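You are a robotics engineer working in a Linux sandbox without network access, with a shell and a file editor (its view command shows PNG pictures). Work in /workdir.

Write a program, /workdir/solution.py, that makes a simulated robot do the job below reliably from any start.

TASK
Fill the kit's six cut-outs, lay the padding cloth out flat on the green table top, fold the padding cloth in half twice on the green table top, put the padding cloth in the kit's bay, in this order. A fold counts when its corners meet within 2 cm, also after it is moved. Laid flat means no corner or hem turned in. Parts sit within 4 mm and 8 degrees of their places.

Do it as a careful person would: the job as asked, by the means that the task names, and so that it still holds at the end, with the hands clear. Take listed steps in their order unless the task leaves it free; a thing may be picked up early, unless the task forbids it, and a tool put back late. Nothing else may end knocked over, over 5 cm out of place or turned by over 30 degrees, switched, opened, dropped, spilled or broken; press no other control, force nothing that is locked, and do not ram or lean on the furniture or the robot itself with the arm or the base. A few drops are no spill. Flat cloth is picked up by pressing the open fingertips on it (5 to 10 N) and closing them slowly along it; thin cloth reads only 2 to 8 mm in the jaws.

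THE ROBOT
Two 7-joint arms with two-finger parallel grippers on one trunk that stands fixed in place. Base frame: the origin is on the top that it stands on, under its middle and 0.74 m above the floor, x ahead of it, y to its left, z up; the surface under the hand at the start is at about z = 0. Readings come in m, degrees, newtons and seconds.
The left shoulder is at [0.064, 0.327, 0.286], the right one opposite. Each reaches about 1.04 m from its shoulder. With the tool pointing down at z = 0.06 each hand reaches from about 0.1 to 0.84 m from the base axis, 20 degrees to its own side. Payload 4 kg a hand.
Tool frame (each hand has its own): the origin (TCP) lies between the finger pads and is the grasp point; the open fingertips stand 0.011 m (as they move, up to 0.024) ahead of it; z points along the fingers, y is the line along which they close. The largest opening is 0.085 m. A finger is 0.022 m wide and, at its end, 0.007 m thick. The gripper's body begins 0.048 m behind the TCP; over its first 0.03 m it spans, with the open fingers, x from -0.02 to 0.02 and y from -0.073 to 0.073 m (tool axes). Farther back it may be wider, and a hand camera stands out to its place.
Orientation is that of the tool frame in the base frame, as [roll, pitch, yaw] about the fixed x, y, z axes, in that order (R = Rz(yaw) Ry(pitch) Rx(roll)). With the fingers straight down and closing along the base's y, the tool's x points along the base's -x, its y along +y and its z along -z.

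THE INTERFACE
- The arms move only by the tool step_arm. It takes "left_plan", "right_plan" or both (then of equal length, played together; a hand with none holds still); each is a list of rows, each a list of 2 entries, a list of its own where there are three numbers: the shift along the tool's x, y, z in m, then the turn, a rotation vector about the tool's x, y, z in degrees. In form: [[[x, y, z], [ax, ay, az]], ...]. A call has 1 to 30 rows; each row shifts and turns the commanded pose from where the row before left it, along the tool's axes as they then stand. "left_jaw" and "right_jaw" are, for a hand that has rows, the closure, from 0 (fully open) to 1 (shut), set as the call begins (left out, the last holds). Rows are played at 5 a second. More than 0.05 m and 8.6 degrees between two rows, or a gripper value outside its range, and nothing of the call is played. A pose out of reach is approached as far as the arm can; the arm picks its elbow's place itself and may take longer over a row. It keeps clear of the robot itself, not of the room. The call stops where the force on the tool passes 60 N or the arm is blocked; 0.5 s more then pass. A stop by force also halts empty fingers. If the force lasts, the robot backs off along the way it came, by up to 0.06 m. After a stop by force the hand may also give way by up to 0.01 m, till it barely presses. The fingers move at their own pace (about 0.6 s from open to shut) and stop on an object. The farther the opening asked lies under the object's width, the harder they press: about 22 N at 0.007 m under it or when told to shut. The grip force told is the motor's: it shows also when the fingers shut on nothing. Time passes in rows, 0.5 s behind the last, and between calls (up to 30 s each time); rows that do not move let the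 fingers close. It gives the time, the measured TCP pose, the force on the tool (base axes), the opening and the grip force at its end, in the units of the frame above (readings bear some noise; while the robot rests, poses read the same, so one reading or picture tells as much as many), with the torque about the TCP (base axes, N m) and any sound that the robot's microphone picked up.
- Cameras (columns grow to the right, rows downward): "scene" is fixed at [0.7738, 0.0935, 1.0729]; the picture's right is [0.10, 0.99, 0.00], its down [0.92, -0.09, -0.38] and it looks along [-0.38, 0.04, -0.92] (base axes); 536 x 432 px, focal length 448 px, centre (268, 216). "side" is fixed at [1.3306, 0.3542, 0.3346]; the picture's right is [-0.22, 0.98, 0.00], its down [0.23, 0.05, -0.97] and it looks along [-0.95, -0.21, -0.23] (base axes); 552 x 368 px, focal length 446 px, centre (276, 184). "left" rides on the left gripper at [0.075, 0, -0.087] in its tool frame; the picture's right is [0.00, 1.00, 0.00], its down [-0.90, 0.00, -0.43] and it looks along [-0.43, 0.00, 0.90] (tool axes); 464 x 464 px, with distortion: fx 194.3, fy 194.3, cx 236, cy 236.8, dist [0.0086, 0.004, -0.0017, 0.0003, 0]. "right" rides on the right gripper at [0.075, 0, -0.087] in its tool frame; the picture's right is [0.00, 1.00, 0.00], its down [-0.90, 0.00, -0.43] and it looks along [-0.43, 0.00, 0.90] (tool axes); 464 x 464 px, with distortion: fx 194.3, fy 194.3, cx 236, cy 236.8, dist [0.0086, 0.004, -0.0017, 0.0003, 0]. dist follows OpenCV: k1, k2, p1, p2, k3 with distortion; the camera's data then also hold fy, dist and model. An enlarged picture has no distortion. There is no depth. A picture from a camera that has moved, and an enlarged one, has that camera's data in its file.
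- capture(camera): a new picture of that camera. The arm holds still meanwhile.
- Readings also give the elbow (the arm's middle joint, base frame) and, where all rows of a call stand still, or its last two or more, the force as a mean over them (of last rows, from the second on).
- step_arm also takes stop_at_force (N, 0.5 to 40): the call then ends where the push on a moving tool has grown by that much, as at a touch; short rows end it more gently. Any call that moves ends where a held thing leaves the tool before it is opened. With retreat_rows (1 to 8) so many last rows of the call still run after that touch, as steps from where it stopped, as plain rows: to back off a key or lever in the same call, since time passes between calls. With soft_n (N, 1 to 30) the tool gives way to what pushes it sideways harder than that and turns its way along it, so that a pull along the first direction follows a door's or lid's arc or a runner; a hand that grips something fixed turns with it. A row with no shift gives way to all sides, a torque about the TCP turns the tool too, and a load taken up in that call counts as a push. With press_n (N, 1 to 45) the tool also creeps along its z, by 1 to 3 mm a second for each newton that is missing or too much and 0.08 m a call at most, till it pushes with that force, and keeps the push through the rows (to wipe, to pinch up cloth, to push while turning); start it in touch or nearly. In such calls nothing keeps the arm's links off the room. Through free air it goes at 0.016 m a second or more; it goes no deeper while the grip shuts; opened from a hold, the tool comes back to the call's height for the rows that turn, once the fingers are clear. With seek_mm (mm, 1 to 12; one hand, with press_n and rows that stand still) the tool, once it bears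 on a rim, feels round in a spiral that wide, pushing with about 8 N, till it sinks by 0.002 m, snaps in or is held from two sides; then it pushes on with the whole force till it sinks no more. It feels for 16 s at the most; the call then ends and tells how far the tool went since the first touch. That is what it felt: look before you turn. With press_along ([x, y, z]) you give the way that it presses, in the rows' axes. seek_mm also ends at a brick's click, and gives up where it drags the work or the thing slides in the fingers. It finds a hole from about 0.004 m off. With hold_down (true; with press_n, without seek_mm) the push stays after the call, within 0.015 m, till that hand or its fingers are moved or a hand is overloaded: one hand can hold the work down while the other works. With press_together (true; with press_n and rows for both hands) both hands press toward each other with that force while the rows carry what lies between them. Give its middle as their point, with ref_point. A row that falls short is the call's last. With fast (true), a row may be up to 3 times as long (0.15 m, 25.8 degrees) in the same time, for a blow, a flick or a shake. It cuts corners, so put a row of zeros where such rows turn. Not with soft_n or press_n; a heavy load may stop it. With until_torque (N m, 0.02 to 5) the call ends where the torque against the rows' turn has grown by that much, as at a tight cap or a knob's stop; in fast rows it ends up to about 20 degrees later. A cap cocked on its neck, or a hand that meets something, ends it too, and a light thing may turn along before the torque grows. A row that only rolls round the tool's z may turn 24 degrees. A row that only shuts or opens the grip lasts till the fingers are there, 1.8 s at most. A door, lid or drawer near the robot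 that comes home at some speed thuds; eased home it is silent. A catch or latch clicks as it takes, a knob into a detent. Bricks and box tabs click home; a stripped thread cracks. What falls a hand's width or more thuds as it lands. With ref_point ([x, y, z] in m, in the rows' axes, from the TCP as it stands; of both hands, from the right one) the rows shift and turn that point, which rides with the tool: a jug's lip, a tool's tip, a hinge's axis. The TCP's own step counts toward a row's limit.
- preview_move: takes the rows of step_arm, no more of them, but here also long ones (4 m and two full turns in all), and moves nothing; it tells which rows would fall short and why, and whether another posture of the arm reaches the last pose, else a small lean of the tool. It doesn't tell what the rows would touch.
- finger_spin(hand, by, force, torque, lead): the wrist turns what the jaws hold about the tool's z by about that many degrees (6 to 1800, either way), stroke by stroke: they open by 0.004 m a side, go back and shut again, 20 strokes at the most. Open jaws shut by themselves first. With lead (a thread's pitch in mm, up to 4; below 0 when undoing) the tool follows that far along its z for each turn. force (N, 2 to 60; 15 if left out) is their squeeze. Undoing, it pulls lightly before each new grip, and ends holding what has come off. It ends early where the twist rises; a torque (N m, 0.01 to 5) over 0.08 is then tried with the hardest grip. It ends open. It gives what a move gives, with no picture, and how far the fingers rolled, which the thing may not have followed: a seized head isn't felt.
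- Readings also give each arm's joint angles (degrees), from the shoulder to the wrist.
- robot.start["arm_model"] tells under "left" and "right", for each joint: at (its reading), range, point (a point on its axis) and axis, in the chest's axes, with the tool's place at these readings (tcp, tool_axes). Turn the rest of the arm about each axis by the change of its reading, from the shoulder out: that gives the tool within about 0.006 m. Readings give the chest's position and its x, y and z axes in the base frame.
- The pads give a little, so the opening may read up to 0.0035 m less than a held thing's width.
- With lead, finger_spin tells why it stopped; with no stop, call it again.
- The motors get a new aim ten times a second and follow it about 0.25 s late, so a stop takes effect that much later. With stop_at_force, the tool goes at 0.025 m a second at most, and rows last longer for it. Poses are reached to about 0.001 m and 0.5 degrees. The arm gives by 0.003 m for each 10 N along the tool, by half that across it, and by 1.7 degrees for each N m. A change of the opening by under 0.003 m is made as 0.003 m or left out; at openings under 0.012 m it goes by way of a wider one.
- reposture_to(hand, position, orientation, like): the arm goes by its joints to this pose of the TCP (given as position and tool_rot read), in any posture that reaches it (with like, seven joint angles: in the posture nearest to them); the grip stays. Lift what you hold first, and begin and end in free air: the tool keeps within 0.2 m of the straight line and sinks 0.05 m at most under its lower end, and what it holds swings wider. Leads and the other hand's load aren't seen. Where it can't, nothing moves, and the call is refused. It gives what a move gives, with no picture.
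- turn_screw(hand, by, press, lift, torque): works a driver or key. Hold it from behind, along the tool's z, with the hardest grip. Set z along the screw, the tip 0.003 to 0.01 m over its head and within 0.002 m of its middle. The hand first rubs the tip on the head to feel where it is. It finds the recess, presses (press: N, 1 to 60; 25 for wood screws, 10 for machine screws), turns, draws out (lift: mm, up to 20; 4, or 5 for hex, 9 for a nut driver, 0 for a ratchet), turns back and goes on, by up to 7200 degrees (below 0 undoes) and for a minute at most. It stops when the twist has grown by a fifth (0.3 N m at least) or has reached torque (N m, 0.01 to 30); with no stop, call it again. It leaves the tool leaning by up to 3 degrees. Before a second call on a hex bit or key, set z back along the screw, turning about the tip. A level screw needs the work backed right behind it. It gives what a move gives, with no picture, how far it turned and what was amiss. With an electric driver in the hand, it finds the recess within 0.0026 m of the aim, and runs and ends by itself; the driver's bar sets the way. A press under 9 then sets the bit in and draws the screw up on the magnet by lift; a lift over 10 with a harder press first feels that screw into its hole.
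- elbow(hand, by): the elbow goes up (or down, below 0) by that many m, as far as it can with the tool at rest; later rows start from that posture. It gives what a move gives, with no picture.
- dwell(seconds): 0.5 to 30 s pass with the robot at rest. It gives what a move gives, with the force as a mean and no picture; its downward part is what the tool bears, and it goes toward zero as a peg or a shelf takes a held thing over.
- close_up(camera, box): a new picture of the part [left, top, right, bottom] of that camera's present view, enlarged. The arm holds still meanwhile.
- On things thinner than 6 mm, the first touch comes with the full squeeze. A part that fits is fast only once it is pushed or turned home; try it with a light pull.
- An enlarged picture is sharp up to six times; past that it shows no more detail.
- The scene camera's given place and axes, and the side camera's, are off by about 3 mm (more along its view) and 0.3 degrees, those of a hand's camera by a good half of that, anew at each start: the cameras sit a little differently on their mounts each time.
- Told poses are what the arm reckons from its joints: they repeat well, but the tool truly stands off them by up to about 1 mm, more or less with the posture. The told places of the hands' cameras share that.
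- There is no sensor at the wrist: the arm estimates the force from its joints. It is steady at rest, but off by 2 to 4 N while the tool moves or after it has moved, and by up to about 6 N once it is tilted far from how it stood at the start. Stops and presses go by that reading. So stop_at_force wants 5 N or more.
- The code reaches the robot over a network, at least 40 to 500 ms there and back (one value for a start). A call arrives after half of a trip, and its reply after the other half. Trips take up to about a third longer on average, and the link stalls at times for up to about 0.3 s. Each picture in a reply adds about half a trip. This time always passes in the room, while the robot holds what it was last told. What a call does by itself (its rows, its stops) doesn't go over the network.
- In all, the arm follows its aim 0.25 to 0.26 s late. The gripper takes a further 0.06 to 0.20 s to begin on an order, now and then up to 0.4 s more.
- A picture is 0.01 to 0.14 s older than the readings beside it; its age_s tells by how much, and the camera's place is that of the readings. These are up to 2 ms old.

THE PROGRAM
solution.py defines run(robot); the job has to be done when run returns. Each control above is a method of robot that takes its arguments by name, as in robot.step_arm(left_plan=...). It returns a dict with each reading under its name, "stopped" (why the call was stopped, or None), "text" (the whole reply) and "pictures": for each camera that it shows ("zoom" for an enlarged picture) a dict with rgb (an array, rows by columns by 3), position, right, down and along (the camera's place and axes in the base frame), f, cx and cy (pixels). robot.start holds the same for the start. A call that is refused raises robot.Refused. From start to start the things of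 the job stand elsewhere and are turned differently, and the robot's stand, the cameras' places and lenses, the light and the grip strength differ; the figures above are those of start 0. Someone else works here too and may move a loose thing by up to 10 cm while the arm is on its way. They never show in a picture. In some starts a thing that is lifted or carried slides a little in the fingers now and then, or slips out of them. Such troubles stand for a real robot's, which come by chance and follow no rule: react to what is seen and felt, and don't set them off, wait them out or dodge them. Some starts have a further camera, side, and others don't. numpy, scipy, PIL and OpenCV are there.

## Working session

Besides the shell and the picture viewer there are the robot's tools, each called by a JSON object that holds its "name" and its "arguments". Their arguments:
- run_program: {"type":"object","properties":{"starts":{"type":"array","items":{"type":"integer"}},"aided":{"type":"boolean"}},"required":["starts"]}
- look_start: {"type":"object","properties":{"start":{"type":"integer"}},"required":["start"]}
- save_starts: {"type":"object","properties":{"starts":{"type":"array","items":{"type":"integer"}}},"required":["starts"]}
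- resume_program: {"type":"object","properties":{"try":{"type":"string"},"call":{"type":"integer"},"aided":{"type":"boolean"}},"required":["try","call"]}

Start 0 reads:
time: 0.0
left_position: [0.4294, 0.3325, 0.3428]
left_tool_rot: [180.0, 0.0, -180.0]
left_wrist_force: [0.0, 0.0, 0.0]
left_torque: [0.0, 0.0, 0.0]
left_finger_gap: 0.0852
left_grasp_force: 0.0
left_joint angles: [123.6, -44.5, 71.9, 92.6, 42.7, 100.6, 131.5]
left_elbow: [0.2289, 0.567, 0.5901]
right_position: [0.4517, -0.0865, 0.3045]
right_tool_rot: [-180.0, 0.0, -180.0]
right_wrist_force: [0.0, 0.0, 0.0]
right_torque: [0.0, 0.0, 0.0]
right_finger_gap: 0.0852
right_grasp_force: 0.1
right_joint angles: [16.7, 23.2, -23.0, 79.7, 9.1, 78.9, 140.2]
right_elbow: [0.2181, -0.2889, 0.6739]
chest position: [0.0001, 0.0, 0.2859]
chest axes: [[1.0, 0.0, 0.0], [0.0, 1.0, 0.0], [0.0, 0.0, 1.0]]
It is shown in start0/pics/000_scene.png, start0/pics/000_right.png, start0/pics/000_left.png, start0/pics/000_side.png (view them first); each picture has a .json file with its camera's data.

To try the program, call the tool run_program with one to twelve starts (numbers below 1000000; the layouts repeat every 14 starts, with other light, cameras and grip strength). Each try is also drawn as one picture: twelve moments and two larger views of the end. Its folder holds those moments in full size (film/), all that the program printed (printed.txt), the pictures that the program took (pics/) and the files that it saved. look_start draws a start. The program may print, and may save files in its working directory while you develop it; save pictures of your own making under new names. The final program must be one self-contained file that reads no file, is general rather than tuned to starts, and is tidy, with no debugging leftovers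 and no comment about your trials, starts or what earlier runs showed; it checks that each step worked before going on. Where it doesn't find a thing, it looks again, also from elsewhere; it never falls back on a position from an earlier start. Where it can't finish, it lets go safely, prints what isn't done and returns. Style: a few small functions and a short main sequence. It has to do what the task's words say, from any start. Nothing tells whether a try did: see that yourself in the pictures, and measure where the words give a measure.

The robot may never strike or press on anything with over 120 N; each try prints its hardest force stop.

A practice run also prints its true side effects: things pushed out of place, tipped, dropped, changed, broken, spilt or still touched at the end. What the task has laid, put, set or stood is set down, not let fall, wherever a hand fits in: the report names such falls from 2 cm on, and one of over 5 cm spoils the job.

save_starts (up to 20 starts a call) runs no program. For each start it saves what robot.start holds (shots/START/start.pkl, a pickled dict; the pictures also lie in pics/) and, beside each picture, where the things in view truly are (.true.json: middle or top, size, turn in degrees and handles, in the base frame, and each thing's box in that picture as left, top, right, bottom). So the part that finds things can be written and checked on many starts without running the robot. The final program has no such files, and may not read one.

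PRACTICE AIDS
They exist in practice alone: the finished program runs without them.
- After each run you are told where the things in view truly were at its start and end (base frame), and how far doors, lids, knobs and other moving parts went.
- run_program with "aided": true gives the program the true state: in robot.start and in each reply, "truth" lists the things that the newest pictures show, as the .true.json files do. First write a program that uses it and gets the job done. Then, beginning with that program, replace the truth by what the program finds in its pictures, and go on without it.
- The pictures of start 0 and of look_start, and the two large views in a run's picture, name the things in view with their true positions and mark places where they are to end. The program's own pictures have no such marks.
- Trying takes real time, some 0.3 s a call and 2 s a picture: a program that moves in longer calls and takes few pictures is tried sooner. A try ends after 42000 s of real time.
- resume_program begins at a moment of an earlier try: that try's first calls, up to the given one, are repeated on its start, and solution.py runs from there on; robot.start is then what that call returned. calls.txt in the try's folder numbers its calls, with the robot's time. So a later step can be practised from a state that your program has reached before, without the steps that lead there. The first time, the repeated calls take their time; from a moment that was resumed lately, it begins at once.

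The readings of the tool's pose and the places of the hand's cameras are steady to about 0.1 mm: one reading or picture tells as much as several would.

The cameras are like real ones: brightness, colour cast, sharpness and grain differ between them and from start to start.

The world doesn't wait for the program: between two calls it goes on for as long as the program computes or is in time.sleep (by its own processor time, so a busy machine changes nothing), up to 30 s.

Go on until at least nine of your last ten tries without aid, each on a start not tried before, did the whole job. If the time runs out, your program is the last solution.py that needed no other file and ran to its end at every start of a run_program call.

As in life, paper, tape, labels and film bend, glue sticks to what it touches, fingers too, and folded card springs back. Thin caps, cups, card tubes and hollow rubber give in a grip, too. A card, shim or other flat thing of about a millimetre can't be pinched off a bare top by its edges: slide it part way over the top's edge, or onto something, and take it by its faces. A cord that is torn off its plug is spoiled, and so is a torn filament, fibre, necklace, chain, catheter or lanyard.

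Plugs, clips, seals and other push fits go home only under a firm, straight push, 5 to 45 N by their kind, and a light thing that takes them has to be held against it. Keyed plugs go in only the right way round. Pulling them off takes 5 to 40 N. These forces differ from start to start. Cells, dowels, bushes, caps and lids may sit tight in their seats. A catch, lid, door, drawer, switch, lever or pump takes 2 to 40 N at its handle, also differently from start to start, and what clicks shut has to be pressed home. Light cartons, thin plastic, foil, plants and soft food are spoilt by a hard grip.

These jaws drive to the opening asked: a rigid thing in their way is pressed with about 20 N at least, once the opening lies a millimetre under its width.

```bash
cd /workdir; ls -laR . | head -50; for f in start0/pics/*.json; do echo $f; cat $f; echo; done; nproc; python3 -V
```

```text
.:
total 16
drwxr-xr-x  4 agent agent 4096 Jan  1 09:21 .
drwxr-xr-x 22 root  root  4096 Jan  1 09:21 ..
drwxr-xr-x  2 agent agent 4096 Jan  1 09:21 pics
drwxr-xr-x  3 agent agent 4096 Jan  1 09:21 start0

./pics:
total 8
drwxr-xr-x 2 agent agent 4096 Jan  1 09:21 .
drwxr-xr-x 4 agent agent 4096 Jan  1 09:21 ..

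./start0:
total 12
drwxr-xr-x 3 agent agent 4096 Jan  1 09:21 .
drwxr-xr-x 4 agent agent 4096 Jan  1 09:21 ..
drwxr-xr-x 2 agent agent 4096 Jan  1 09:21 pics

./start0/pics:
total 1368
drwxr-xr-x 2 agent agent   4096 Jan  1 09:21 .
drwxr-xr-x 3 agent agent   4096 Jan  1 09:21 ..
-rw-r--r-- 1 agent agent    273 Jan  1  1970 000_left.json
-rw-r--r-- 1 agent agent 306155 Jan  1  1970 000_left.png
-rw-r--r-- 1 agent agent    275 Jan  1  1970 000_right.json
-rw-r--r-- 1 agent agent 336812 Jan  1  1970 000_right.png
-rw-r--r-- 1 agent agent    195 Jan  1  1970 000_scene.json
-rw-r--r-- 1 agent agent 393153 Jan  1  1970 000_scene.png
-rw-r--r-- 1 agent agent    197 Jan  1  1970 000_side.json
-rw-r--r-- 1 agent agent 333365 Jan  1  1970 000_side.png
start0/pics/000_left.json
{"position": [0.3547, 0.333, 0.4298], "right": [0.0008, 1.0, -0.0005], "down": [0.9028, -0.0005, 0.4301], "along": [0.4301, -0.0007, -0.9028], "f": 194.3, "cx": 236.0, "cy": 236.8, "fy": 194.3, "dist": [0.0086, 0.004, -0.0017, 0.0003, 0], "model": "radial", "age_s": 0.037}
start0/pics/000_right.json
{"position": [0.3762, -0.0865, 0.3925], "right": [0.0013, 1.0, -0.0001], "down": [0.9025, -0.0012, 0.4308], "along": [0.4308, -0.0006, -0.9025], "f": 194.3, "cx": 236.0, "cy": 236.8, "fy": 194.3, "dist": [0.0086, 0.004, -0.0017, 0.0003, 0], "model": "radial", "age_s": 0.049}
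start0/pics/000_scene.json
{"position": [0.7738, 0.0935, 1.0729], "right": [0.1006, 0.9949, 0.0], "down": [0.9191, -0.0929, -0.383], "along": [-0.381, 0.0385, -0.9238], "f": 447.8, "cx": 268.0, "cy": 216.0, "age_s": 0.027}
start0/pics/000_side.json
{"position": [1.3306, 0.3542, 0.3346], "right": [-0.2206, 0.9754, 0.0], "down": [0.227, 0.0513, -0.9725], "along": [-0.9486, -0.2145, -0.2327], "f": 446.1, "cx": 276.0, "cy": 184.0, "age_s": 0.037}
2
Python 3.13.15
```

View /workdir/start0/pics/000_scene.png

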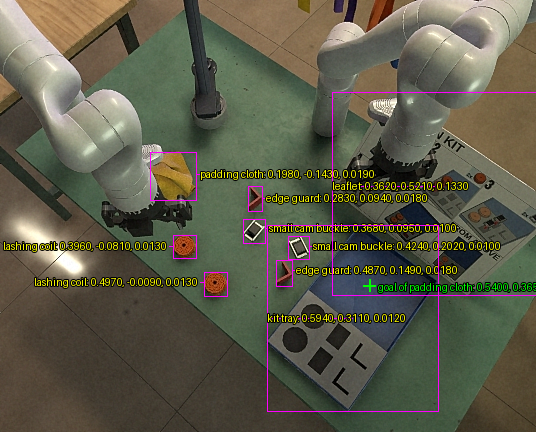

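View /workdir/start0/pics/000_right.png

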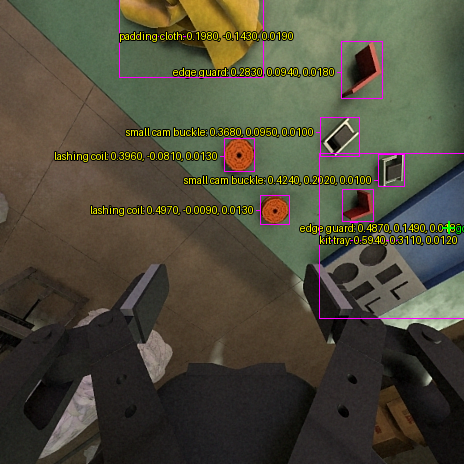

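View /workdir/start0/pics/000_left.png

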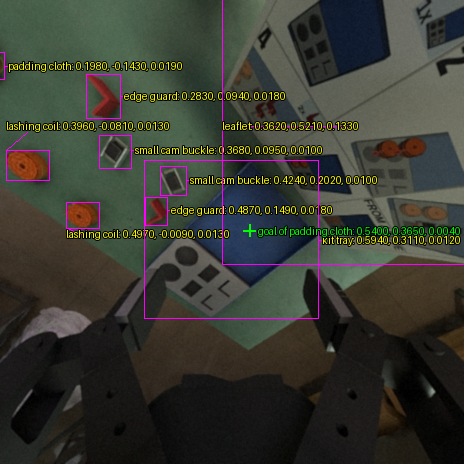

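View /workdir/start0/pics/000_side.png

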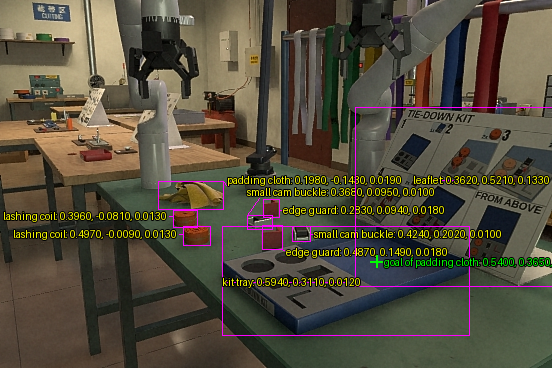

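{"name": "save_starts", "arguments": {"starts": [0,1,2,3,4,5,6,7,8,9,10,11,12,13]}}

```text
shots/0: start.pkl, pics/000_scene.true.json, pics/000_right.true.json, pics/000_left.true.json, pics/000_side.true.json
shots/1: start.pkl, pics/000_scene.true.json, pics/000_right.true.json, pics/000_left.true.json, pics/000_side.true.json
shots/2: start.pkl, pics/000_scene.true.json, pics/000_right.true.json, pics/000_left.true.json, pics/000_side.true.json
shots/3: start.pkl, pics/000_scene.true.json, pics/000_right.true.json, pics/000_left.true.json, pics/000_side.true.json
shots/4: start.pkl, pics/000_scene.true.json, pics/000_right.true.json, pics/000_left.true.json, pics/000_side.true.json
shots/5: start.pkl, pics/000_scene.true.json, pics/000_right.true.json, pics/000_left.true.json, pics/000_side.true.json
shots/6: start.pkl, pics/000_scene.true.json, pics/000_right.true.json, pics/000_left.true.json, pics/000_side.true.json
shots/7: start.pkl, pics/000_scene.true.json, pics/000_right.true.json, pics/000_left.true.json, pics/000_side.true.json
shots/8: start.pkl, pics/000_scene.true.json, pics/000_right.true.json, pics/000_left.true.json, pics/000_side.true.json
shots/9: start.pkl, pics/000_scene.true.json, pics/000_right.true.json, pics/000_left.true.json, pics/000_side.true.json
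shots/10: start.pkl, pics/000_scene.true.json, pics/000_right.true.json, pics/000_left.true.json, pics/000_side.true.json
shots/11: start.pkl, pics/000_scene.true.json, pics/000_right.true.json, pics/000_left.true.json, pics/000_side.true.json
shots/12: start.pkl, pics/000_scene.true.json, pics/000_right.true.json, pics/000_left.true.json, pics/000_side.true.json
shots/13: start.pkl, pics/000_scene.true.json, pics/000_right.true.json, pics/000_left.true.json, pics/000_side.true.json
```

```bash
cd /workdir; ls -R shots/0 shots/1; cat shots/0/pics/000_scene.true.json; echo; python3 -c "
import pickle
s=pickle.load(open('shots/0/start.pkl','rb'))
for k,v in s.items():
    if k=='pictures':
        for c,p in v.items(): print(c,{a:(b if a!='rgb' else b.shape) for a,b in p.items()})
    else: print(k,v)
"; pip list 2>/dev/null
```

```text
shots/0:
pics
start.pkl

shots/0/pics:
000_left.json
000_left.png
000_left.true.json
000_right.json
000_right.png
000_right.true.json
000_scene.json
000_scene.png
000_scene.true.json
000_side.json
000_side.png
000_side.true.json

shots/1:
pics
start.pkl

shots/1/pics:
000_left.json
000_left.png
000_left.true.json
000_right.json
000_right.png
000_right.true.json
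000_scene.json
000_scene.png
000_scene.true.json
000_side.json
000_side.png
000_side.true.json
{"time_s": 0.0, "things": [{"name": "lashing coil", "centre": [0.396, -0.081, 0.013], "size": [0.055, 0.055, 0.025], "yaw": -134.0, "tilt": 0, "foot_top_z": [0.0, 0.025], "box": [173, 235, 196, 258]}, {"name": "small cam buckle", "centre": [0.424, 0.202, 0.01], "size": [0.034, 0.048, 0.02], "yaw": -72.0, "tilt": 0, "foot_top_z": [0.0, 0.02], "box": [288, 236, 309, 259]}, {"name": "edge guard", "centre": [0.487, 0.149, 0.018], "size": [0.04, 0.04, 0.035], "yaw": -156.0, "tilt": 0, "foot_top_z": [0.0, 0.035], "box": [276, 260, 292, 286]}, {"name": "lashing coil", "centre": [0.497, -0.009, 0.013], "size": [0.055, 0.055, 0.025], "yaw": 40.0, "tilt": 0, "foot_top_z": [0.0, 0.025], "box": [204, 272, 227, 296]}, {"name": "small cam buckle", "centre": [0.368, 0.095, 0.01], "size": [0.034, 0.048, 0.02], "yaw": 47.0, "tilt": 0, "foot_top_z": [0.0, 0.02], "box": [243, 219, 265, 243]}, {"name": "edge guard", "centre": [0.283, 0.094, 0.018], "size": [0.04, 0.04, 0.035], "yaw": -145.0, "tilt": 0, "foot_top_z": [0.0, 0.035], "box": [248, 186, 262, 211]}, {"name": "padding cloth", "centre": [0.198, -0.143, 0.019], "corners": [[0.233, -0.048, 0.013], [0.114, -0.092, 0.001], [0.172, -0.244, 0.007], [0.282, -0.114, 0.001]], "top_z": 0.056, "own_corners": [[0.172, -0.244, 0.007], [0.242, -0.173, 0.002], [0.282, -0.114, 0.001], [0.143, -0.093, 0.002]], "lies_open": 0.21, "box": [150, 152, 196, 200]}, {"name": "green table top", "top": [0.276, 0.163, 0.0], "size": [1.26, 0.66], "yaw": 45.0}, {"name": "kit's bay", "top": [0.54, 0.365, 0.004], "size": [0.216, 0.206], "yaw": 45.0}, {"name": "leaflet", "centre": [0.362, 0.521, 0.133], "size": [0.42, 0.193, 0.265], "yaw": 42.0, "tilt": 0, "foot_top_z": [0.0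, 0.265], "box": [332, 92, 536, 295]}, {"name": "kit tray", "centre": [0.594, 0.311, 0.012], "size": [0.23, 0.37, 0.024], "yaw": 45.0, "tilt": 0, "foot_top_z": [0.0, 0.024], "box": [267, 225, 438, 411]}]}
stopped None
text time: 0.0
left_position: [0.4294, 0.3325, 0.3428]
left_tool_rot: [180.0, 0.0, -180.0]
left_wrist_force: [0.0, 0.0, 0.0]
left_torque: [0.0, 0.0, 0.0]
left_finger_gap: 0.0852
left_grasp_force: 0.0
left_joint angles: [123.6, -44.5, 71.9, 92.6, 42.7, 100.6, 131.5]
left_elbow: [0.2289, 0.567, 0.5901]
right_position: [0.4517, -0.0865, 0.3045]
right_tool_rot: [-180.0, 0.0, -180.0]
right_wrist_force: [0.0, 0.0, 0.0]
right_torque: [0.0, 0.0, 0.0]
right_finger_gap: 0.0852
right_grasp_force: 0.1
right_joint angles: [16.7, 23.2, -23.0, 79.7, 9.1, 78.9, 140.2]
right_elbow: [0.2181, -0.2889, 0.6739]
chest position: [0.0001, 0.0, 0.2859]
chest axes: [[1.0, 0.0, 0.0], [0.0, 1.0, 0.0], [0.0, 0.0, 1.0]]
time 0.0
left_position [0.4294, 0.3325, 0.3428]
left_tool_rot [180.0, 0.0, -180.0]
left_wrist_force [0.0, 0.0, 0.0]
left_torque [0.0, 0.0, 0.0]
left_finger_gap 0.0852
left_grasp_force 0.0
left_joint angles [123.6, -44.5, 71.9, 92.6, 42.7, 100.6, 131.5]
left_elbow [0.2289, 0.567, 0.5901]
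right_position [0.4517, -0.0865, 0.3045]
right_tool_rot [-180.0, 0.0, -180.0]
right_wrist_force [0.0, 0.0, 0.0]
right_torque [0.0, 0.0, 0.0]
right_finger_gap 0.0852
right_grasp_force 0.1
right_joint angles [16.7, 23.2, -23.0, 79.7, 9.1, 78.9, 140.2]
right_elbow [0.2181, -0.2889, 0.6739]
chest position [0.0001, 0.0, 0.2859]
chest axes [[1.0, 0.0, 0.0], [0.0, 1.0, 0.0], [0.0, 0.0, 1.0]]
scene {'position': array([0.7738, 0.0935, 1.0729]), 'right': array([0.1006, 0.9949, 0.    ]), 'down': array([ 0.9191, -0.0929, -0.383 ]), 'along': array([-0.381 ,  0.0385, -0.9238]), 'f': 447.8, 'cx': 268.0, 'cy': 216.0, 'age_s': 0.027, 'rgb': (432, 536, 3)}
right {'position': array([ 0.3762, -0.0865,  0.3925]), 'right': array([ 1.3e-03,  1.0e+00, -1.0e-04]), 'down': array([ 0.9025, -0.0012,  0.4308]), 'along': array([ 4.308e-01, -6.000e-04, -9.025e-01]), 'f': 194.3, 'cx': 236.0, 'cy': 236.8, 'fy': 194.3, 'dist': array([ 0.0086,  0.004 , -0.0017,  0.0003,  0.    ]), 'model': 'radial', 'age_s': 0.049, 'rgb': (464, 464, 3)}
left {'position': array([0.3547, 0.333 , 0.4298]), 'right': array([ 8.e-04,  1.e+00, -5.e-04]), 'down': array([ 9.028e-01, -5.000e-04,  4.301e-01]), 'along': array([ 4.301e-01, -7.000e-04, -9.028e-01]), 'f': 194.3, 'cx': 236.0, 'cy': 236.8, 'fy': 194.3, 'dist': array([ 0.0086,  0.004 , -0.0017,  0.0003,  0.    ]), 'model': 'radial', 'age_s': 0.037, 'rgb': (464, 464, 3)}
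side {'position': array([1.3306, 0.3542, 0.3346]), 'right': array([-0.2206,  0.9754,  0.    ]), 'down': array([ 0.227 ,  0.0513, -0.9725]), 'along': array([-0.9486, -0.2145, -0.2327]), 'f': 446.1, 'cx': 276.0, 'cy': 184.0, 'age_s': 0.037, 'rgb': (368, 552, 3)}
arm_model {'left': {'at': [123.55, -44.53, 71.93, 92.61, 42.68, 100.61, 131.52], 'range': [[-175.0, 175.0], [-126.0, 126.0], [-175.0, 175.0], [2.0, 145.0], [-175.0, 175.0], [-117.0, 117.0], [-175.0, 175.0]], 'point': [[0.06, 0.33, -0.1283], [0.0645, 0.327, 0.0], [0.1513, 0.4465, 0.15], [0.2288, 0.5669, 0.3042], [0.3606, 0.4111, 0.347], [0.4296, 0.333, 0.3666], [0.4294, 0.3328, 0.1991]], 'axis': [[0.0, 0.0, -1.0], [0.8334, -0.5527, 0.0], [0.3876, 0.5844, 0.7129], [0.6331, 0.3934, -0.6667], [0.6517, -0.7356, 0.1848], [0.7486, 0.6631, -0.0005], [0.0, -0.0008, -1.0]], 'slides': [False, False, False, False, False, False, False], 'tcp': [0.4294, 0.3326, 0.0571], 'tool_axes': [[-1.0, -0.0002, 0.0], [-0.0002, 1.0, -0.0008], [0.0, -0.0008, -1.0]]}, 'right': {'at': [16.66, 23.22, -23.02, 79.66, 9.06, 78.93, 140.24], 'range': [[-175.0, 175.0], [-126.0, 126.0], [-175.0, 175.0], [2.0, 145.0], [-175.0, 175.0], [-117.0, 117.0], [-175.0, 175.0]], 'point': [[0.06, -0.33, -0.1283], [0.0615, -0.3351, 0.0], [0.1428, -0.3175, 0.1934], [0.2184, -0.2887, 0.3877], [0.3718, -0.153, 0.3487], [0.4517, -0.0864, 0.3284], [0.4516, -0.0863, 0.1609]], 'axis': [[0.0, 0.0, 1.0], [-0.2866, 0.958, 0.0], [-0.3777, -0.113, -0.919], [-0.6081, 0.7788, 0.1541], [-0.7547, -0.6273, 0.1919], [-0.6393, 0.769, -0.0004], [-0.0004, 0.0002, 1.0]], 'slides': [False, False, False, False, False, False, False], 'tcp': [0.4517, -0.0864, 0.0189], 'tool_axes': [[-1.0, 0.0003, -0.0004], [0.0003, 1.0, -0.0002], [0.0004, -0.0002, -1.0]]}}
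```

```bash
cd /workdir; mkdir -p dev; cat > dev/mont.py <<'E'
import sys, cv2, numpy as np
def mont(ims, cols, out, scale=1):
    h=max(i.shape[0] for i in ims); w=max(i.shape[1] for i in ims)
    rows=(len(ims)+cols-1)//cols
    M=np.zeros((rows*h,cols*w,3),np.uint8)
    for k,i in enumerate(ims):
        r,c=divmod(k,cols); M[r*h:r*h+i.shape[0],c*w:c*w+i.shape[1]]=i
    if scale!=1: M=cv2.resize(M,None,fx=scale,fy=scale,interpolation=cv2.INTER_AREA if scale<1 else cv2.INTER_CUBIC)
    cv2.imwrite(out,M)
if __name__=='__main__':
    mont([cv2.imread(f) for f in sys.argv[4:]],int(sys.argv[2]),sys.argv[1],float(sys.argv[3]))
E
python3 dev/mont.py dev/m1.png 3 1 shots/{0,1,2,3,4,5}/pics/000_scene.png
python3 dev/mont.py dev/m2.png 3 1 shots/{6,7,8,9,10,11,12,13}/pics/000_scene.png
python3 - <<'E'
import json,pickle,glob
for s in range(14):
    st=pickle.load(open(f'shots/{s}/start.pkl','rb'))
    th={}
    for f in glob.glob(f'shots/{s}/pics/*.true.json'):
        for t in json.load(open(f))['things']:
            th[(t['name'],tuple(t.get('centre',t.get('top'))))]=t
    print('==',s,list(st['pictures']),st['left_position'],st['right_position'],st['pictures']['scene']['position'],st['pictures']['scene']['along'],st['pictures']['scene']['f'], st['pictures']['left']['f'])
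    for k in sorted(th):
        t=dict(th[k]); t.pop('box',None); t.pop('corners',None);t.pop('foot_top_z',None)
        print('  ',*[f'{v}' for a,v in t.items()])
E
```

```text
== 0 ['scene', 'right', 'left', 'side'] [0.4294, 0.3325, 0.3428] [0.4517, -0.0865, 0.3045] [0.7738 0.0935 1.0729] [-0.381   0.0385 -0.9238] 447.8 194.3
   edge guard [0.283, 0.094, 0.018] [0.04, 0.04, 0.035] -145.0 0
   edge guard [0.487, 0.149, 0.018] [0.04, 0.04, 0.035] -156.0 0
   green table top [0.276, 0.163, 0.0] [1.26, 0.66] 45.0
   kit tray [0.594, 0.311, 0.012] [0.23, 0.37, 0.024] 45.0 0
   kit's bay [0.54, 0.365, 0.004] [0.216, 0.206] 45.0
   lashing coil [0.396, -0.081, 0.013] [0.055, 0.055, 0.025] -134.0 0
   lashing coil [0.497, -0.009, 0.013] [0.055, 0.055, 0.025] 40.0 0
   leaflet [0.362, 0.521, 0.133] [0.42, 0.193, 0.265] 42.0 0
   padding cloth [0.198, -0.143, 0.019] 0.056 [[0.172, -0.244, 0.007], [0.242, -0.173, 0.002], [0.282, -0.114, 0.001], [0.143, -0.093, 0.002]] 0.21
   small cam buckle [0.368, 0.095, 0.01] [0.034, 0.048, 0.02] 47.0 0
   small cam buckle [0.424, 0.202, 0.01] [0.034, 0.048, 0.02] -72.0 0
== 1 ['scene', 'right', 'left', 'side'] [0.4488, 0.3071, 0.2979] [0.4985, -0.3357, 0.2438] [ 0.6083 -0.1272  1.1133] [-0.1885  0.2141 -0.9584] 555.4 194.3
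   edge guard [0.468, -0.074, 0.018] [0.04, 0.04, 0.035] -124.0 0
   edge guard [0.591, 0.073, 0.018] [0.04, 0.04, 0.035] -91.0 0
   green table top [0.276, 0.163, 0.0] [1.26, 0.66] 45.0
   kit tray [0.594, 0.311, 0.012] [0.23, 0.37, 0.024] 45.0 0
   kit's bay [0.54, 0.365, 0.004] [0.216, 0.206] 45.0
   lashing coil [0.368, 0.233, 0.013] [0.055, 0.055, 0.025] 60.0 0
   lashing coil [0.487, 0.115, 0.013] [0.055, 0.055, 0.025] -172.0 0
   leaflet [0.347, 0.513, 0.133] [0.42, 0.193, 0.265] 50.0 0
   padding cloth [0.121, -0.167, 0.022] 0.057 [[0.09, -0.264, 0.007], [0.153, -0.201, 0.002], [0.199, -0.129, 0.001], [0.06, -0.129, 0.001]] 0.19
   small cam buckle [0.365, 0.107, 0.01] [0.034, 0.048, 0.02] 15.0 0
   small cam buckle [0.398, 0.024, 0.01] [0.034, 0.048, 0.02] 176.0 0
== 2 ['scene', 'right', 'left', 'side'] [0.5112, 0.3626, 0.2667] [0.4992, -0.3356, 0.2671] [0.7254 0.1909 1.406 ] [-0.251  -0.0709 -0.9654] 593.5 194.3
   edge guard [0.478, -0.057, 0.018] [0.04, 0.04, 0.035] -68.0 0
   edge guard [0.597, 0.06, 0.018] [0.04, 0.04, 0.035] 175.0 0
   green table top [0.276, 0.163, 0.0] [1.26, 0.66] 45.0
   kit tray [0.594, 0.311, 0.012] [0.23, 0.37, 0.024] 45.0 0
   kit's bay [0.54, 0.365, 0.004] [0.216, 0.206] 45.0
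   lashing coil [0.272, -0.099, 0.013] [0.055, 0.055, 0.025] 132.0 0
   lashing coil [0.449, 0.038, 0.013] [0.055, 0.055, 0.025] 61.0 0
   leaflet [0.323, 0.475, 0.133] [0.42, 0.193, 0.265] 44.0 0
   padding cloth [0.146, -0.069, 0.023] 0.071 [[0.087, -0.166, 0.008], [0.177, -0.104, 0.009], [0.257, -0.032, 0.001], [0.088, -0.024, 0.001]] 0.24
   small cam buckle [0.395, 0.136, 0.01] [0.034, 0.048, 0.02] -174.0 0
   small cam buckle [0.404, 0.258, 0.01] [0.034, 0.048, 0.02] -103.0 0
== 3 ['scene', 'right', 'left', 'side'] [0.403, 0.5847, 0.3181] [0.4514, 0.0856, 0.2955] [0.8515 0.2029 1.415 ] [-0.3798  0.0471 -0.9239] 593.5 194.3
   edge guard [0.476, 0.227, 0.018] [0.04, 0.04, 0.035] 156.0 0
   edge guard [0.485, 0.094, 0.018] [0.04, 0.04, 0.035] -43.0 0
   green table top [0.18, 0.21, 0.0] [1.26, 0.66] 90.0
   kit tray [0.3, 0.54, 0.012] [0.23, 0.37, 0.024] 90.0 0
   kit's bay [0.224, 0.54, 0.004] [0.216, 0.206] 90.0
   lashing coil [0.118, 0.136, 0.013] [0.055, 0.055, 0.025] 160.0 0
   lashing coil [0.368, 0.213, 0.013] [0.055, 0.055, 0.025] -141.0 0
   padding cloth [0.261, -0.113, 0.018] 0.062 [[0.325, -0.204, 0.004], [0.312, -0.101, 0.001], [0.286, -0.021, 0.001], [0.169, -0.121, 0.002]] 0.22
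   small cam buckle [0.196, 0.33, 0.01] [0.034, 0.048, 0.02] -97.0 0
   small cam buckle [0.326, 0.369, 0.01] [0.034, 0.048, 0.02] 124.0 0
== 4 ['scene', 'right', 'left', 'side'] [0.5325, 0.3312, 0.2597] [0.3713, -0.0603, 0.3144] [ 0.8498 -0.1223  1.4229] [-0.2859  0.1786 -0.9415] 593.5 194.3
   edge guard [0.334, 0.036, 0.018] [0.04, 0.04, 0.035] 63.0 0
   edge guard [0.486, -0.018, 0.018] [0.04, 0.04, 0.035] 13.0 0
   green table top [0.276, 0.163, 0.0] [1.26, 0.66] 45.0
   kit tray [0.594, 0.311, 0.012] [0.23, 0.37, 0.024] 45.0 0
   kit's bay [0.54, 0.365, 0.004] [0.216, 0.206] 45.0
   lashing coil [0.379, 0.256, 0.013] [0.055, 0.055, 0.025] -100.0 0
   lashing coil [0.509, 0.104, 0.013] [0.055, 0.055, 0.025] 129.0 0
   leaflet [0.396, 0.585, 0.133] [0.42, 0.193, 0.265] 41.0 0
   padding cloth [0.167, -0.138, 0.021] 0.061 [[0.11, -0.229, 0.006], [0.203, -0.184, 0.001], [0.263, -0.138, 0.001], [0.111, -0.067, 0.001]] 0.22
   small cam buckle [0.34, 0.132, 0.01] [0.034, 0.048, 0.02] -16.0 0
   small cam buckle [0.436, 0.079, 0.01] [0.034, 0.048, 0.02] -143.0 0
== 5 ['scene', 'right', 'left', 'side'] [0.5073, 0.3686, 0.3117] [0.4498, -0.0942, 0.2511] [0.7597 0.2031 1.0731] [-0.3736 -0.0506 -0.9262] 458.8 194.3
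   edge guard [0.186, 0.062, 0.018] [0.04, 0.04, 0.035] -162.0 0
   edge guard [0.447, 0.035, 0.018] [0.04, 0.04, 0.035] 69.0 0
   green table top [0.276, 0.163, 0.0] [1.26, 0.66] 45.0
   kit tray [0.594, 0.311, 0.012] [0.23, 0.37, 0.024] 45.0 0
   kit's bay [0.54, 0.365, 0.004] [0.216, 0.206] 45.0
   lashing coil [0.341, -0.062, 0.013] [0.055, 0.055, 0.025] -38.0 0
   lashing coil [0.351, 0.047, 0.013] [0.055, 0.055, 0.025] -44.0 0
   leaflet [0.346, 0.546, 0.133] [0.42, 0.193, 0.265] 43.0 0
   padding cloth [0.12, -0.141, 0.019] 0.062 [[0.095, -0.249, 0.005], [0.162, -0.186, 0.002], [0.2, -0.114, 0.001], [0.063, -0.093, 0.001]] 0.23
   small cam buckle [0.403, 0.187, 0.01] [0.034, 0.048, 0.02] -38.0 0
   small cam buckle [0.601, 0.069, 0.01] [0.034, 0.048, 0.02] -159.0 0
== 6 ['scene', 'right', 'left', 'side'] [0.4204, 0.4549, 0.26] [0.373, 0.0509, 0.3441] [0.7984 0.47   1.4131] [-0.3503 -0.1008 -0.9312] 591.9 194.3
   edge guard [0.213, 0.154, 0.018] [0.04, 0.04, 0.035] -160.0 0
   edge guard [0.236, 0.348, 0.018] [0.04, 0.04, 0.035] 94.0 0
   green table top [0.18, 0.21, 0.0] [1.26, 0.66] 90.0
   kit tray [0.3, 0.54, 0.012] [0.23, 0.37, 0.024] 90.0 0
   kit's bay [0.224, 0.54, 0.004] [0.216, 0.206] 90.0
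   lashing coil [0.355, 0.203, 0.013] [0.055, 0.055, 0.025] -131.0 0
   lashing coil [0.459, 0.156, 0.013] [0.055, 0.055, 0.025] 172.0 0
   padding cloth [0.34, -0.082, 0.018] 0.058 [[0.393, -0.167, 0.01], [0.397, -0.079, 0.001], [0.371, 0.002, 0.001], [0.249, -0.101, 0.001]] 0.23
   small cam buckle [0.214, 0.258, 0.01] [0.034, 0.048, 0.02] -112.0 0
   small cam buckle [0.32, 0.302, 0.01] [0.034, 0.048, 0.02] 117.0 0
== 7 ['scene', 'right', 'left', 'side'] [0.3726, 0.2692, 0.3279] [0.499, -0.3352, 0.2443] [ 0.6574 -0.0693  1.1004] [-0.1621  0.1327 -0.9778] 489.2 194.3
   edge guard [0.44, 0.181, 0.018] [0.04, 0.04, 0.035] 156.0 0
   edge guard [0.467, 0.093, 0.018] [0.04, 0.04, 0.035] 22.0 0
   green table top [0.276, 0.163, 0.0] [1.26, 0.66] 45.0
   kit tray [0.594, 0.311, 0.012] [0.23, 0.37, 0.024] 45.0 0
   kit's bay [0.54, 0.365, 0.004] [0.216, 0.206] 45.0
   lashing coil [0.367, 0.122, 0.013] [0.055, 0.055, 0.025] 69.0 0
   lashing coil [0.572, 0.062, 0.013] [0.055, 0.055, 0.025] 118.0 0
   leaflet [0.293, 0.488, 0.133] [0.42, 0.193, 0.265] 52.0 0
   padding cloth [0.186, -0.1, 0.019] 0.061 [[0.198, -0.21, 0.009], [0.24, -0.13, 0.001], [0.261, -0.043, 0.001], [0.109, -0.061, 0.002]] 0.23
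   small cam buckle [0.273, 0.035, 0.01] [0.034, 0.048, 0.02] -6.0 0
   small cam buckle [0.36, -0.013, 0.01] [0.034, 0.048, 0.02] -59.0 0
== 8 ['scene', 'right', 'left', 'side'] [0.4471, 0.3089, 0.3164] [0.4994, -0.3352, 0.2444] [0.4989 0.061  1.1176] [-0.0783  0.0491 -0.9957] 469.5 194.3
   edge guard [0.5, 0.13, 0.018] [0.04, 0.04, 0.035] -56.0 0
   edge guard [0.583, 0.091, 0.018] [0.04, 0.04, 0.035] -56.0 0
   green table top [0.276, 0.163, 0.0] [1.26, 0.66] 45.0
   kit tray [0.594, 0.311, 0.012] [0.23, 0.37, 0.024] 45.0 0
   kit's bay [0.54, 0.365, 0.004] [0.216, 0.206] 45.0
   lashing coil [0.373, 0.075, 0.013] [0.055, 0.055, 0.025] 145.0 0
   lashing coil [0.463, 0.028, 0.013] [0.055, 0.055, 0.025] 35.0 0
   leaflet [0.317, 0.495, 0.133] [0.42, 0.193, 0.265] 45.0 0
   padding cloth [0.136, -0.145, 0.019] 0.064 [[0.139, -0.246, 0.006], [0.188, -0.146, 0.001], [0.203, -0.087, 0.012], [0.084, -0.097, 0.001]] 0.2
   small cam buckle [0.381, -0.042, 0.01] [0.034, 0.048, 0.02] 111.0 0
   small cam buckle [0.4, 0.174, 0.01] [0.034, 0.048, 0.02] -170.0 0
== 9 ['scene', 'right', 'left', 'side'] [0.4765, 0.2606, 0.2673] [0.4992, -0.3351, 0.2675] [0.7001 0.0204 1.1132] [-0.255   0.0969 -0.9621] 466.2 194.3
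   edge guard [0.472, -0.031, 0.018] [0.04, 0.04, 0.035] 153.0 0
   edge guard [0.481, 0.172, 0.018] [0.04, 0.04, 0.035] 38.0 0
   green table top [0.276, 0.163, 0.0] [1.26, 0.66] 45.0
   kit tray [0.594, 0.311, 0.012] [0.23, 0.37, 0.024] 45.0 0
   kit's bay [0.54, 0.365, 0.004] [0.216, 0.206] 45.0
   lashing coil [0.284, 0.01, 0.013] [0.055, 0.055, 0.025] 104.0 0
   lashing coil [0.503, 0.079, 0.013] [0.055, 0.055, 0.025] 40.0 0
   leaflet [0.318, 0.511, 0.133] [0.42, 0.193, 0.265] 49.0 0
   padding cloth [0.162, -0.167, 0.019] 0.058 [[0.137, -0.269, 0.006], [0.202, -0.201, 0.001], [0.242, -0.104, 0.001], [0.064, -0.124, 0.001]] 0.25
   small cam buckle [0.311, 0.114, 0.01] [0.034, 0.048, 0.02] 154.0 0
   small cam buckle [0.399, -0.109, 0.01] [0.034, 0.048, 0.02] -139.0 0
== 10 ['scene', 'right', 'left', 'side'] [0.4489, 0.3056, 0.2566] [0.3749, -0.0274, 0.2687] [ 0.8023 -0.157   1.3828] [-0.2853  0.2088 -0.9354] 593.5 194.3
   edge guard [0.252, -0.107, 0.018] [0.04, 0.04, 0.035] -47.0 0
   edge guard [0.43, 0.223, 0.018] [0.04, 0.04, 0.035] -177.0 0
   green table top [0.276, 0.163, 0.0] [1.26, 0.66] 45.0
   kit tray [0.594, 0.311, 0.012] [0.23, 0.37, 0.024] 45.0 0
   kit's bay [0.54, 0.365, 0.004] [0.216, 0.206] 45.0
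   lashing coil [0.171, 0.151, 0.013] [0.055, 0.055, 0.025] -49.0 0
   lashing coil [0.393, 0.048, 0.013] [0.055, 0.055, 0.025] -27.0 0
   leaflet [0.359, 0.525, 0.133] [0.42, 0.193, 0.265] 47.0 0
   padding cloth [0.153, -0.123, 0.023] 0.072 [[0.11, -0.205, 0.009], [0.194, -0.164, 0.001], [0.25, -0.079, 0.03], [0.088, -0.075, 0.003]] 0.22
   small cam buckle [0.336, 0.121, 0.01] [0.034, 0.048, 0.02] -166.0 0
   small cam buckle [0.545, 0.123, 0.01] [0.034, 0.048, 0.02] 92.0 0
== 11 ['scene', 'right', 'left', 'side'] [0.3712, 0.2721, 0.3395] [0.3731, -0.0459, 0.315] [ 0.8482 -0.0357  1.3747] [-0.3364  0.1239 -0.9335] 593.5 194.3
   edge guard [0.381, 0.11, 0.018] [0.04, 0.04, 0.035] -94.0 0
   edge guard [0.54, 0.036, 0.018] [0.04, 0.04, 0.035] -78.0 0
   green table top [0.276, 0.163, 0.0] [1.26, 0.66] 45.0
   kit tray [0.594, 0.311, 0.012] [0.23, 0.37, 0.024] 45.0 0
   kit's bay [0.54, 0.365, 0.004] [0.216, 0.206] 45.0
   lashing coil [0.246, 0.091, 0.013] [0.055, 0.055, 0.025] 80.0 0
   lashing coil [0.375, -0.053, 0.013] [0.055, 0.055, 0.025] 147.0 0
   leaflet [0.354, 0.518, 0.133] [0.42, 0.193, 0.265] 44.0 0
   padding cloth [0.171, -0.168, 0.019] 0.061 [[0.145, -0.265, 0.006], [0.213, -0.205, 0.001], [0.249, -0.128, 0.004], [0.098, -0.116, 0.002]] 0.23
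   small cam buckle [0.366, 0.195, 0.01] [0.034, 0.048, 0.02] -148.0 0
   small cam buckle [0.455, 0.005, 0.01] [0.034, 0.048, 0.02] 135.0 0
== 12 ['scene', 'right', 'left', 'side'] [0.4865, 0.3472, 0.299] [0.3749, -0.0325, 0.2927] [ 0.6685 -0.1828  1.1194] [-0.1935  0.2212 -0.9558] 491.2 194.3
   edge guard [0.272, 0.083, 0.018] [0.04, 0.04, 0.035] -133.0 0
   edge guard [0.484, 0.169, 0.018] [0.04, 0.04, 0.035] 58.0 0
   green table top [0.276, 0.163, 0.0] [1.26, 0.66] 45.0
   kit tray [0.594, 0.311, 0.012] [0.23, 0.37, 0.024] 45.0 0
   kit's bay [0.54, 0.365, 0.004] [0.216, 0.206] 45.0
   lashing coil [0.416, 0.09, 0.013] [0.055, 0.055, 0.025] 34.0 0
   lashing coil [0.582, 0.028, 0.013] [0.055, 0.055, 0.025] 34.0 0
   leaflet [0.383, 0.561, 0.133] [0.42, 0.193, 0.265] 41.0 0
   padding cloth [0.203, -0.084, 0.022] 0.061 [[0.136, -0.167, 0.007], [0.233, -0.132, 0.001], [0.299, -0.092, 0.001], [0.157, -0.015, 0.001]] 0.21
   small cam buckle [0.339, 0.238, 0.01] [0.034, 0.048, 0.02] -117.0 0
   small cam buckle [0.384, -0.038, 0.01] [0.034, 0.048, 0.02] 72.0 0
== 13 ['scene', 'right', 'left', 'side'] [0.3917, 0.4888, 0.2948] [0.376, -0.0129, 0.3099] [0.3698 0.2298 1.1688] [-0.0097  0.0288 -0.9995] 319.2 194.3
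   edge guard [0.382, 0.096, 0.018] [0.04, 0.04, 0.035] -41.0 0
   edge guard [0.552, 0.05, 0.018] [0.04, 0.04, 0.035] -114.0 0
   green table top [0.28, 0.21, 0.0] [1.26, 0.66] 90.0
   kit tray [0.4, 0.54, 0.012] [0.23, 0.37, 0.024] 90.0 0
   kit's bay [0.324, 0.54, 0.004] [0.216, 0.206] 90.0
   lashing coil [0.233, 0.25, 0.013] [0.055, 0.055, 0.025] -151.0 0
   lashing coil [0.566, 0.281, 0.013] [0.055, 0.055, 0.025] -61.0 0
   leaflet [0.09, 0.625, 0.133] [0.42, 0.193, 0.265] 93.0 0
   padding cloth [0.441, -0.08, 0.024] 0.074 [[0.484, -0.185, 0.005], [0.497, -0.083, 0.001], [0.475, 0.017, 0.001], [0.378, -0.087, 0.001]] 0.2
   small cam buckle [0.467, 0.052, 0.01] [0.034, 0.048, 0.02] -164.0 0
   small cam buckle [0.475, 0.165, 0.01] [0.034, 0.048, 0.02] -175.0 0
```

View /workdir/dev/m1.png

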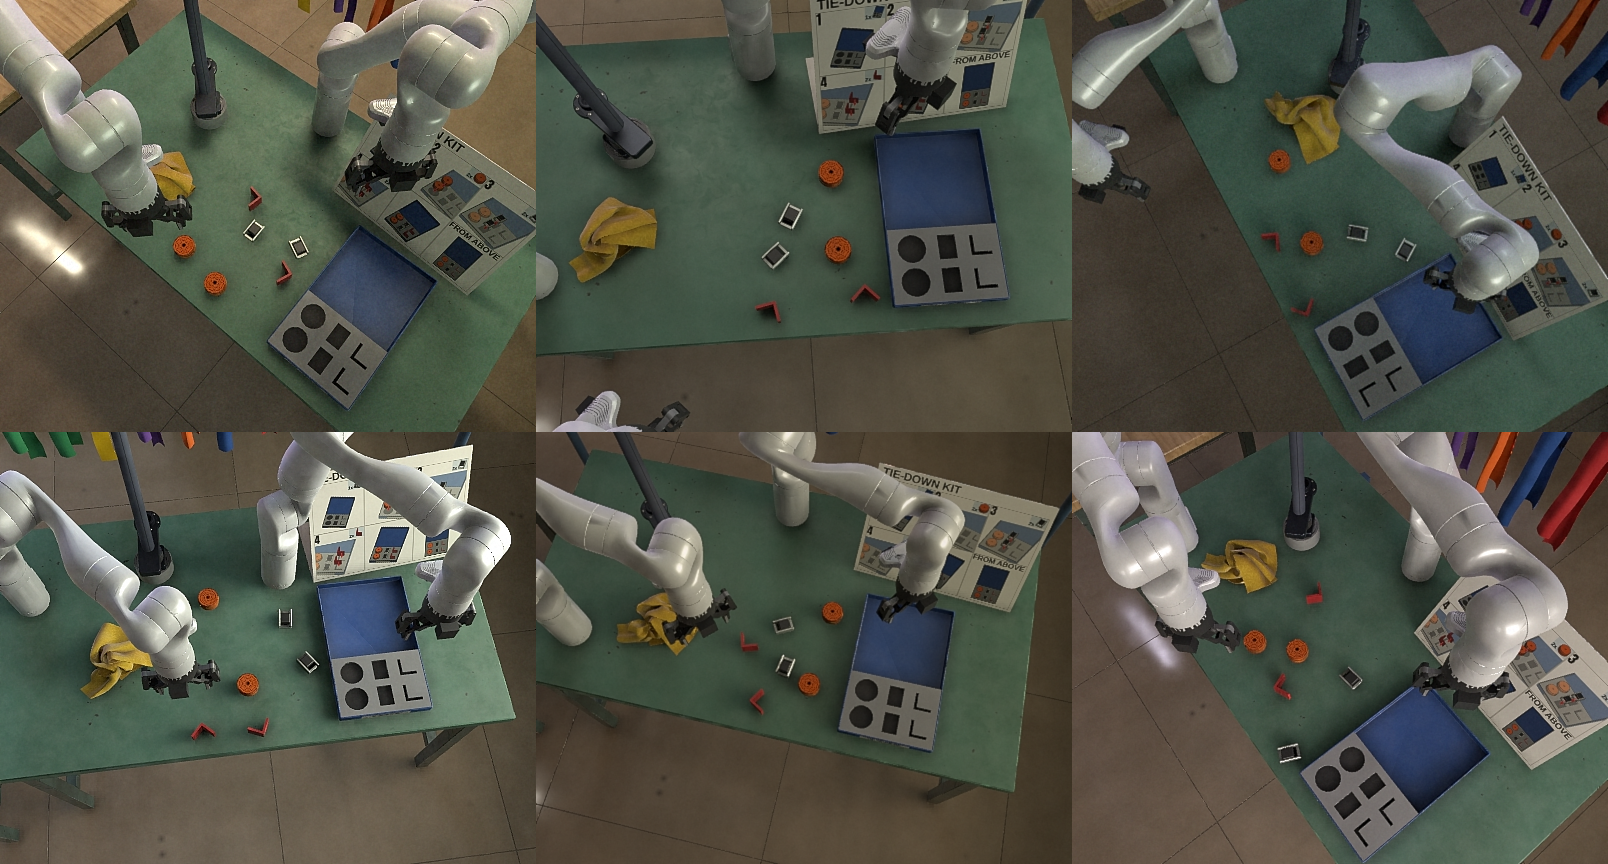

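View /workdir/dev/m2.png

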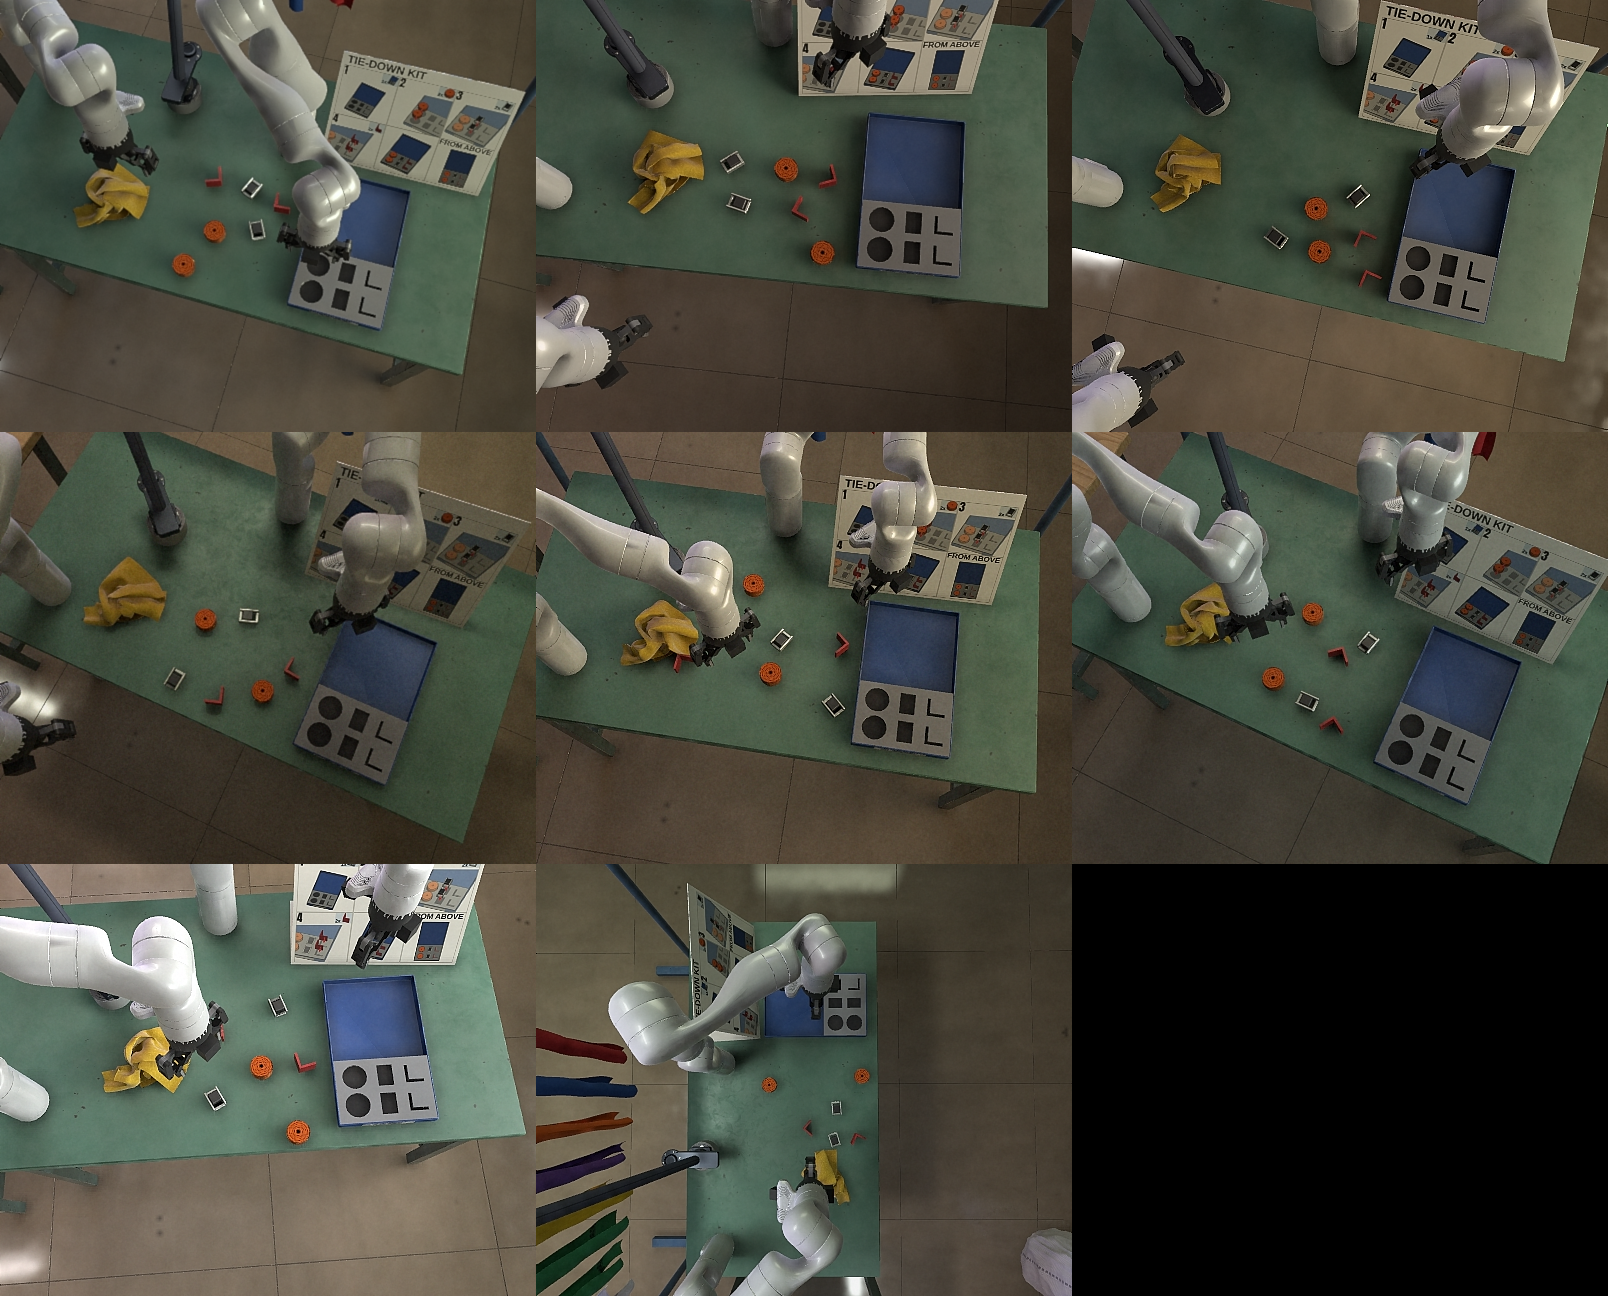

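```bash
cd /workdir; cat > solution.py <<'E'
import numpy as np, os, sys, time
from scipy.spatial.transform import Rotation as Rot
def pose(r,h): return np.array(r[h+'_position']), Rot.from_euler('xyz',r[h+'_tool_rot'],degrees=True)
def down(yaw): return Rot.from_euler('xyz',[180,0,180+yaw],degrees=True)
def rows(p0,R0,p1,R1,step=0.04,ang=8):
    rv=(R0.inv()*R1).as_rotvec(); n=int(max(np.linalg.norm(p1-p0)/step,np.degrees(np.linalg.norm(rv))/ang))+1
    out=[];R=R0
    for i in range(n):
        out.append([list(R.inv().apply((p1-p0)/n)),list(np.degrees(rv/n))]); R=R*Rot.from_rotvec(rv/n)
    return out
def run(robot):
    print(os.getcwd(), os.listdir('.'), os.path.exists('/workdir/dev'), sys.version, os.cpu_count())
    print([a for a in dir(robot) if not a.startswith('_')])
    r=robot.start
    print(r['truth'])
    def go(h,p,yaw):
        nonlocal r
        t=time.time()
        r=robot.step_arm(**{h+'_plan':rows(*pose(r,h),np.array(p),down(yaw))})
        print(time.time()-t,r['text'],list(r['pictures']),list(r))
    go('right',[0.45,-0.4,0.3],0)
    go('left',[0.55,0.1,0.35],0)
    t=time.time();z=robot.close_up(camera='scene',box=[330,100,536,300]);print(time.time()-t,z['text'],{k:v for k,v in z['pictures']['zoom'].items() if k!='rgb'})
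    robot.close_up(camera='side',box=[350,100,552,290])
    robot.close_up(camera='scene',box=[130,130,220,220])
    go('left',[0.66,0.25,0.15],45)
    robot.capture(camera='left')
    robot.close_up(camera='left',box=[130,100,340,310])
    go('left',[0.47,0.15,0.12],0)
    robot.capture(camera='left')
    robot.close_up(camera='left',box=[130,100,340,310])
    robot.close_up(camera='left',box=[0,0,464,464])
    go('right',[0.28,-0.15,0.2],0)
    robot.capture(camera='right')
    robot.close_up(camera='right',box=[100,20,380,300])
    print(robot.preview_move(right_plan=[[[0,0,0.1],[0,0,0]],[[-1,0,0],[0,0,0]]]))
E
```

```text
(no output)
```

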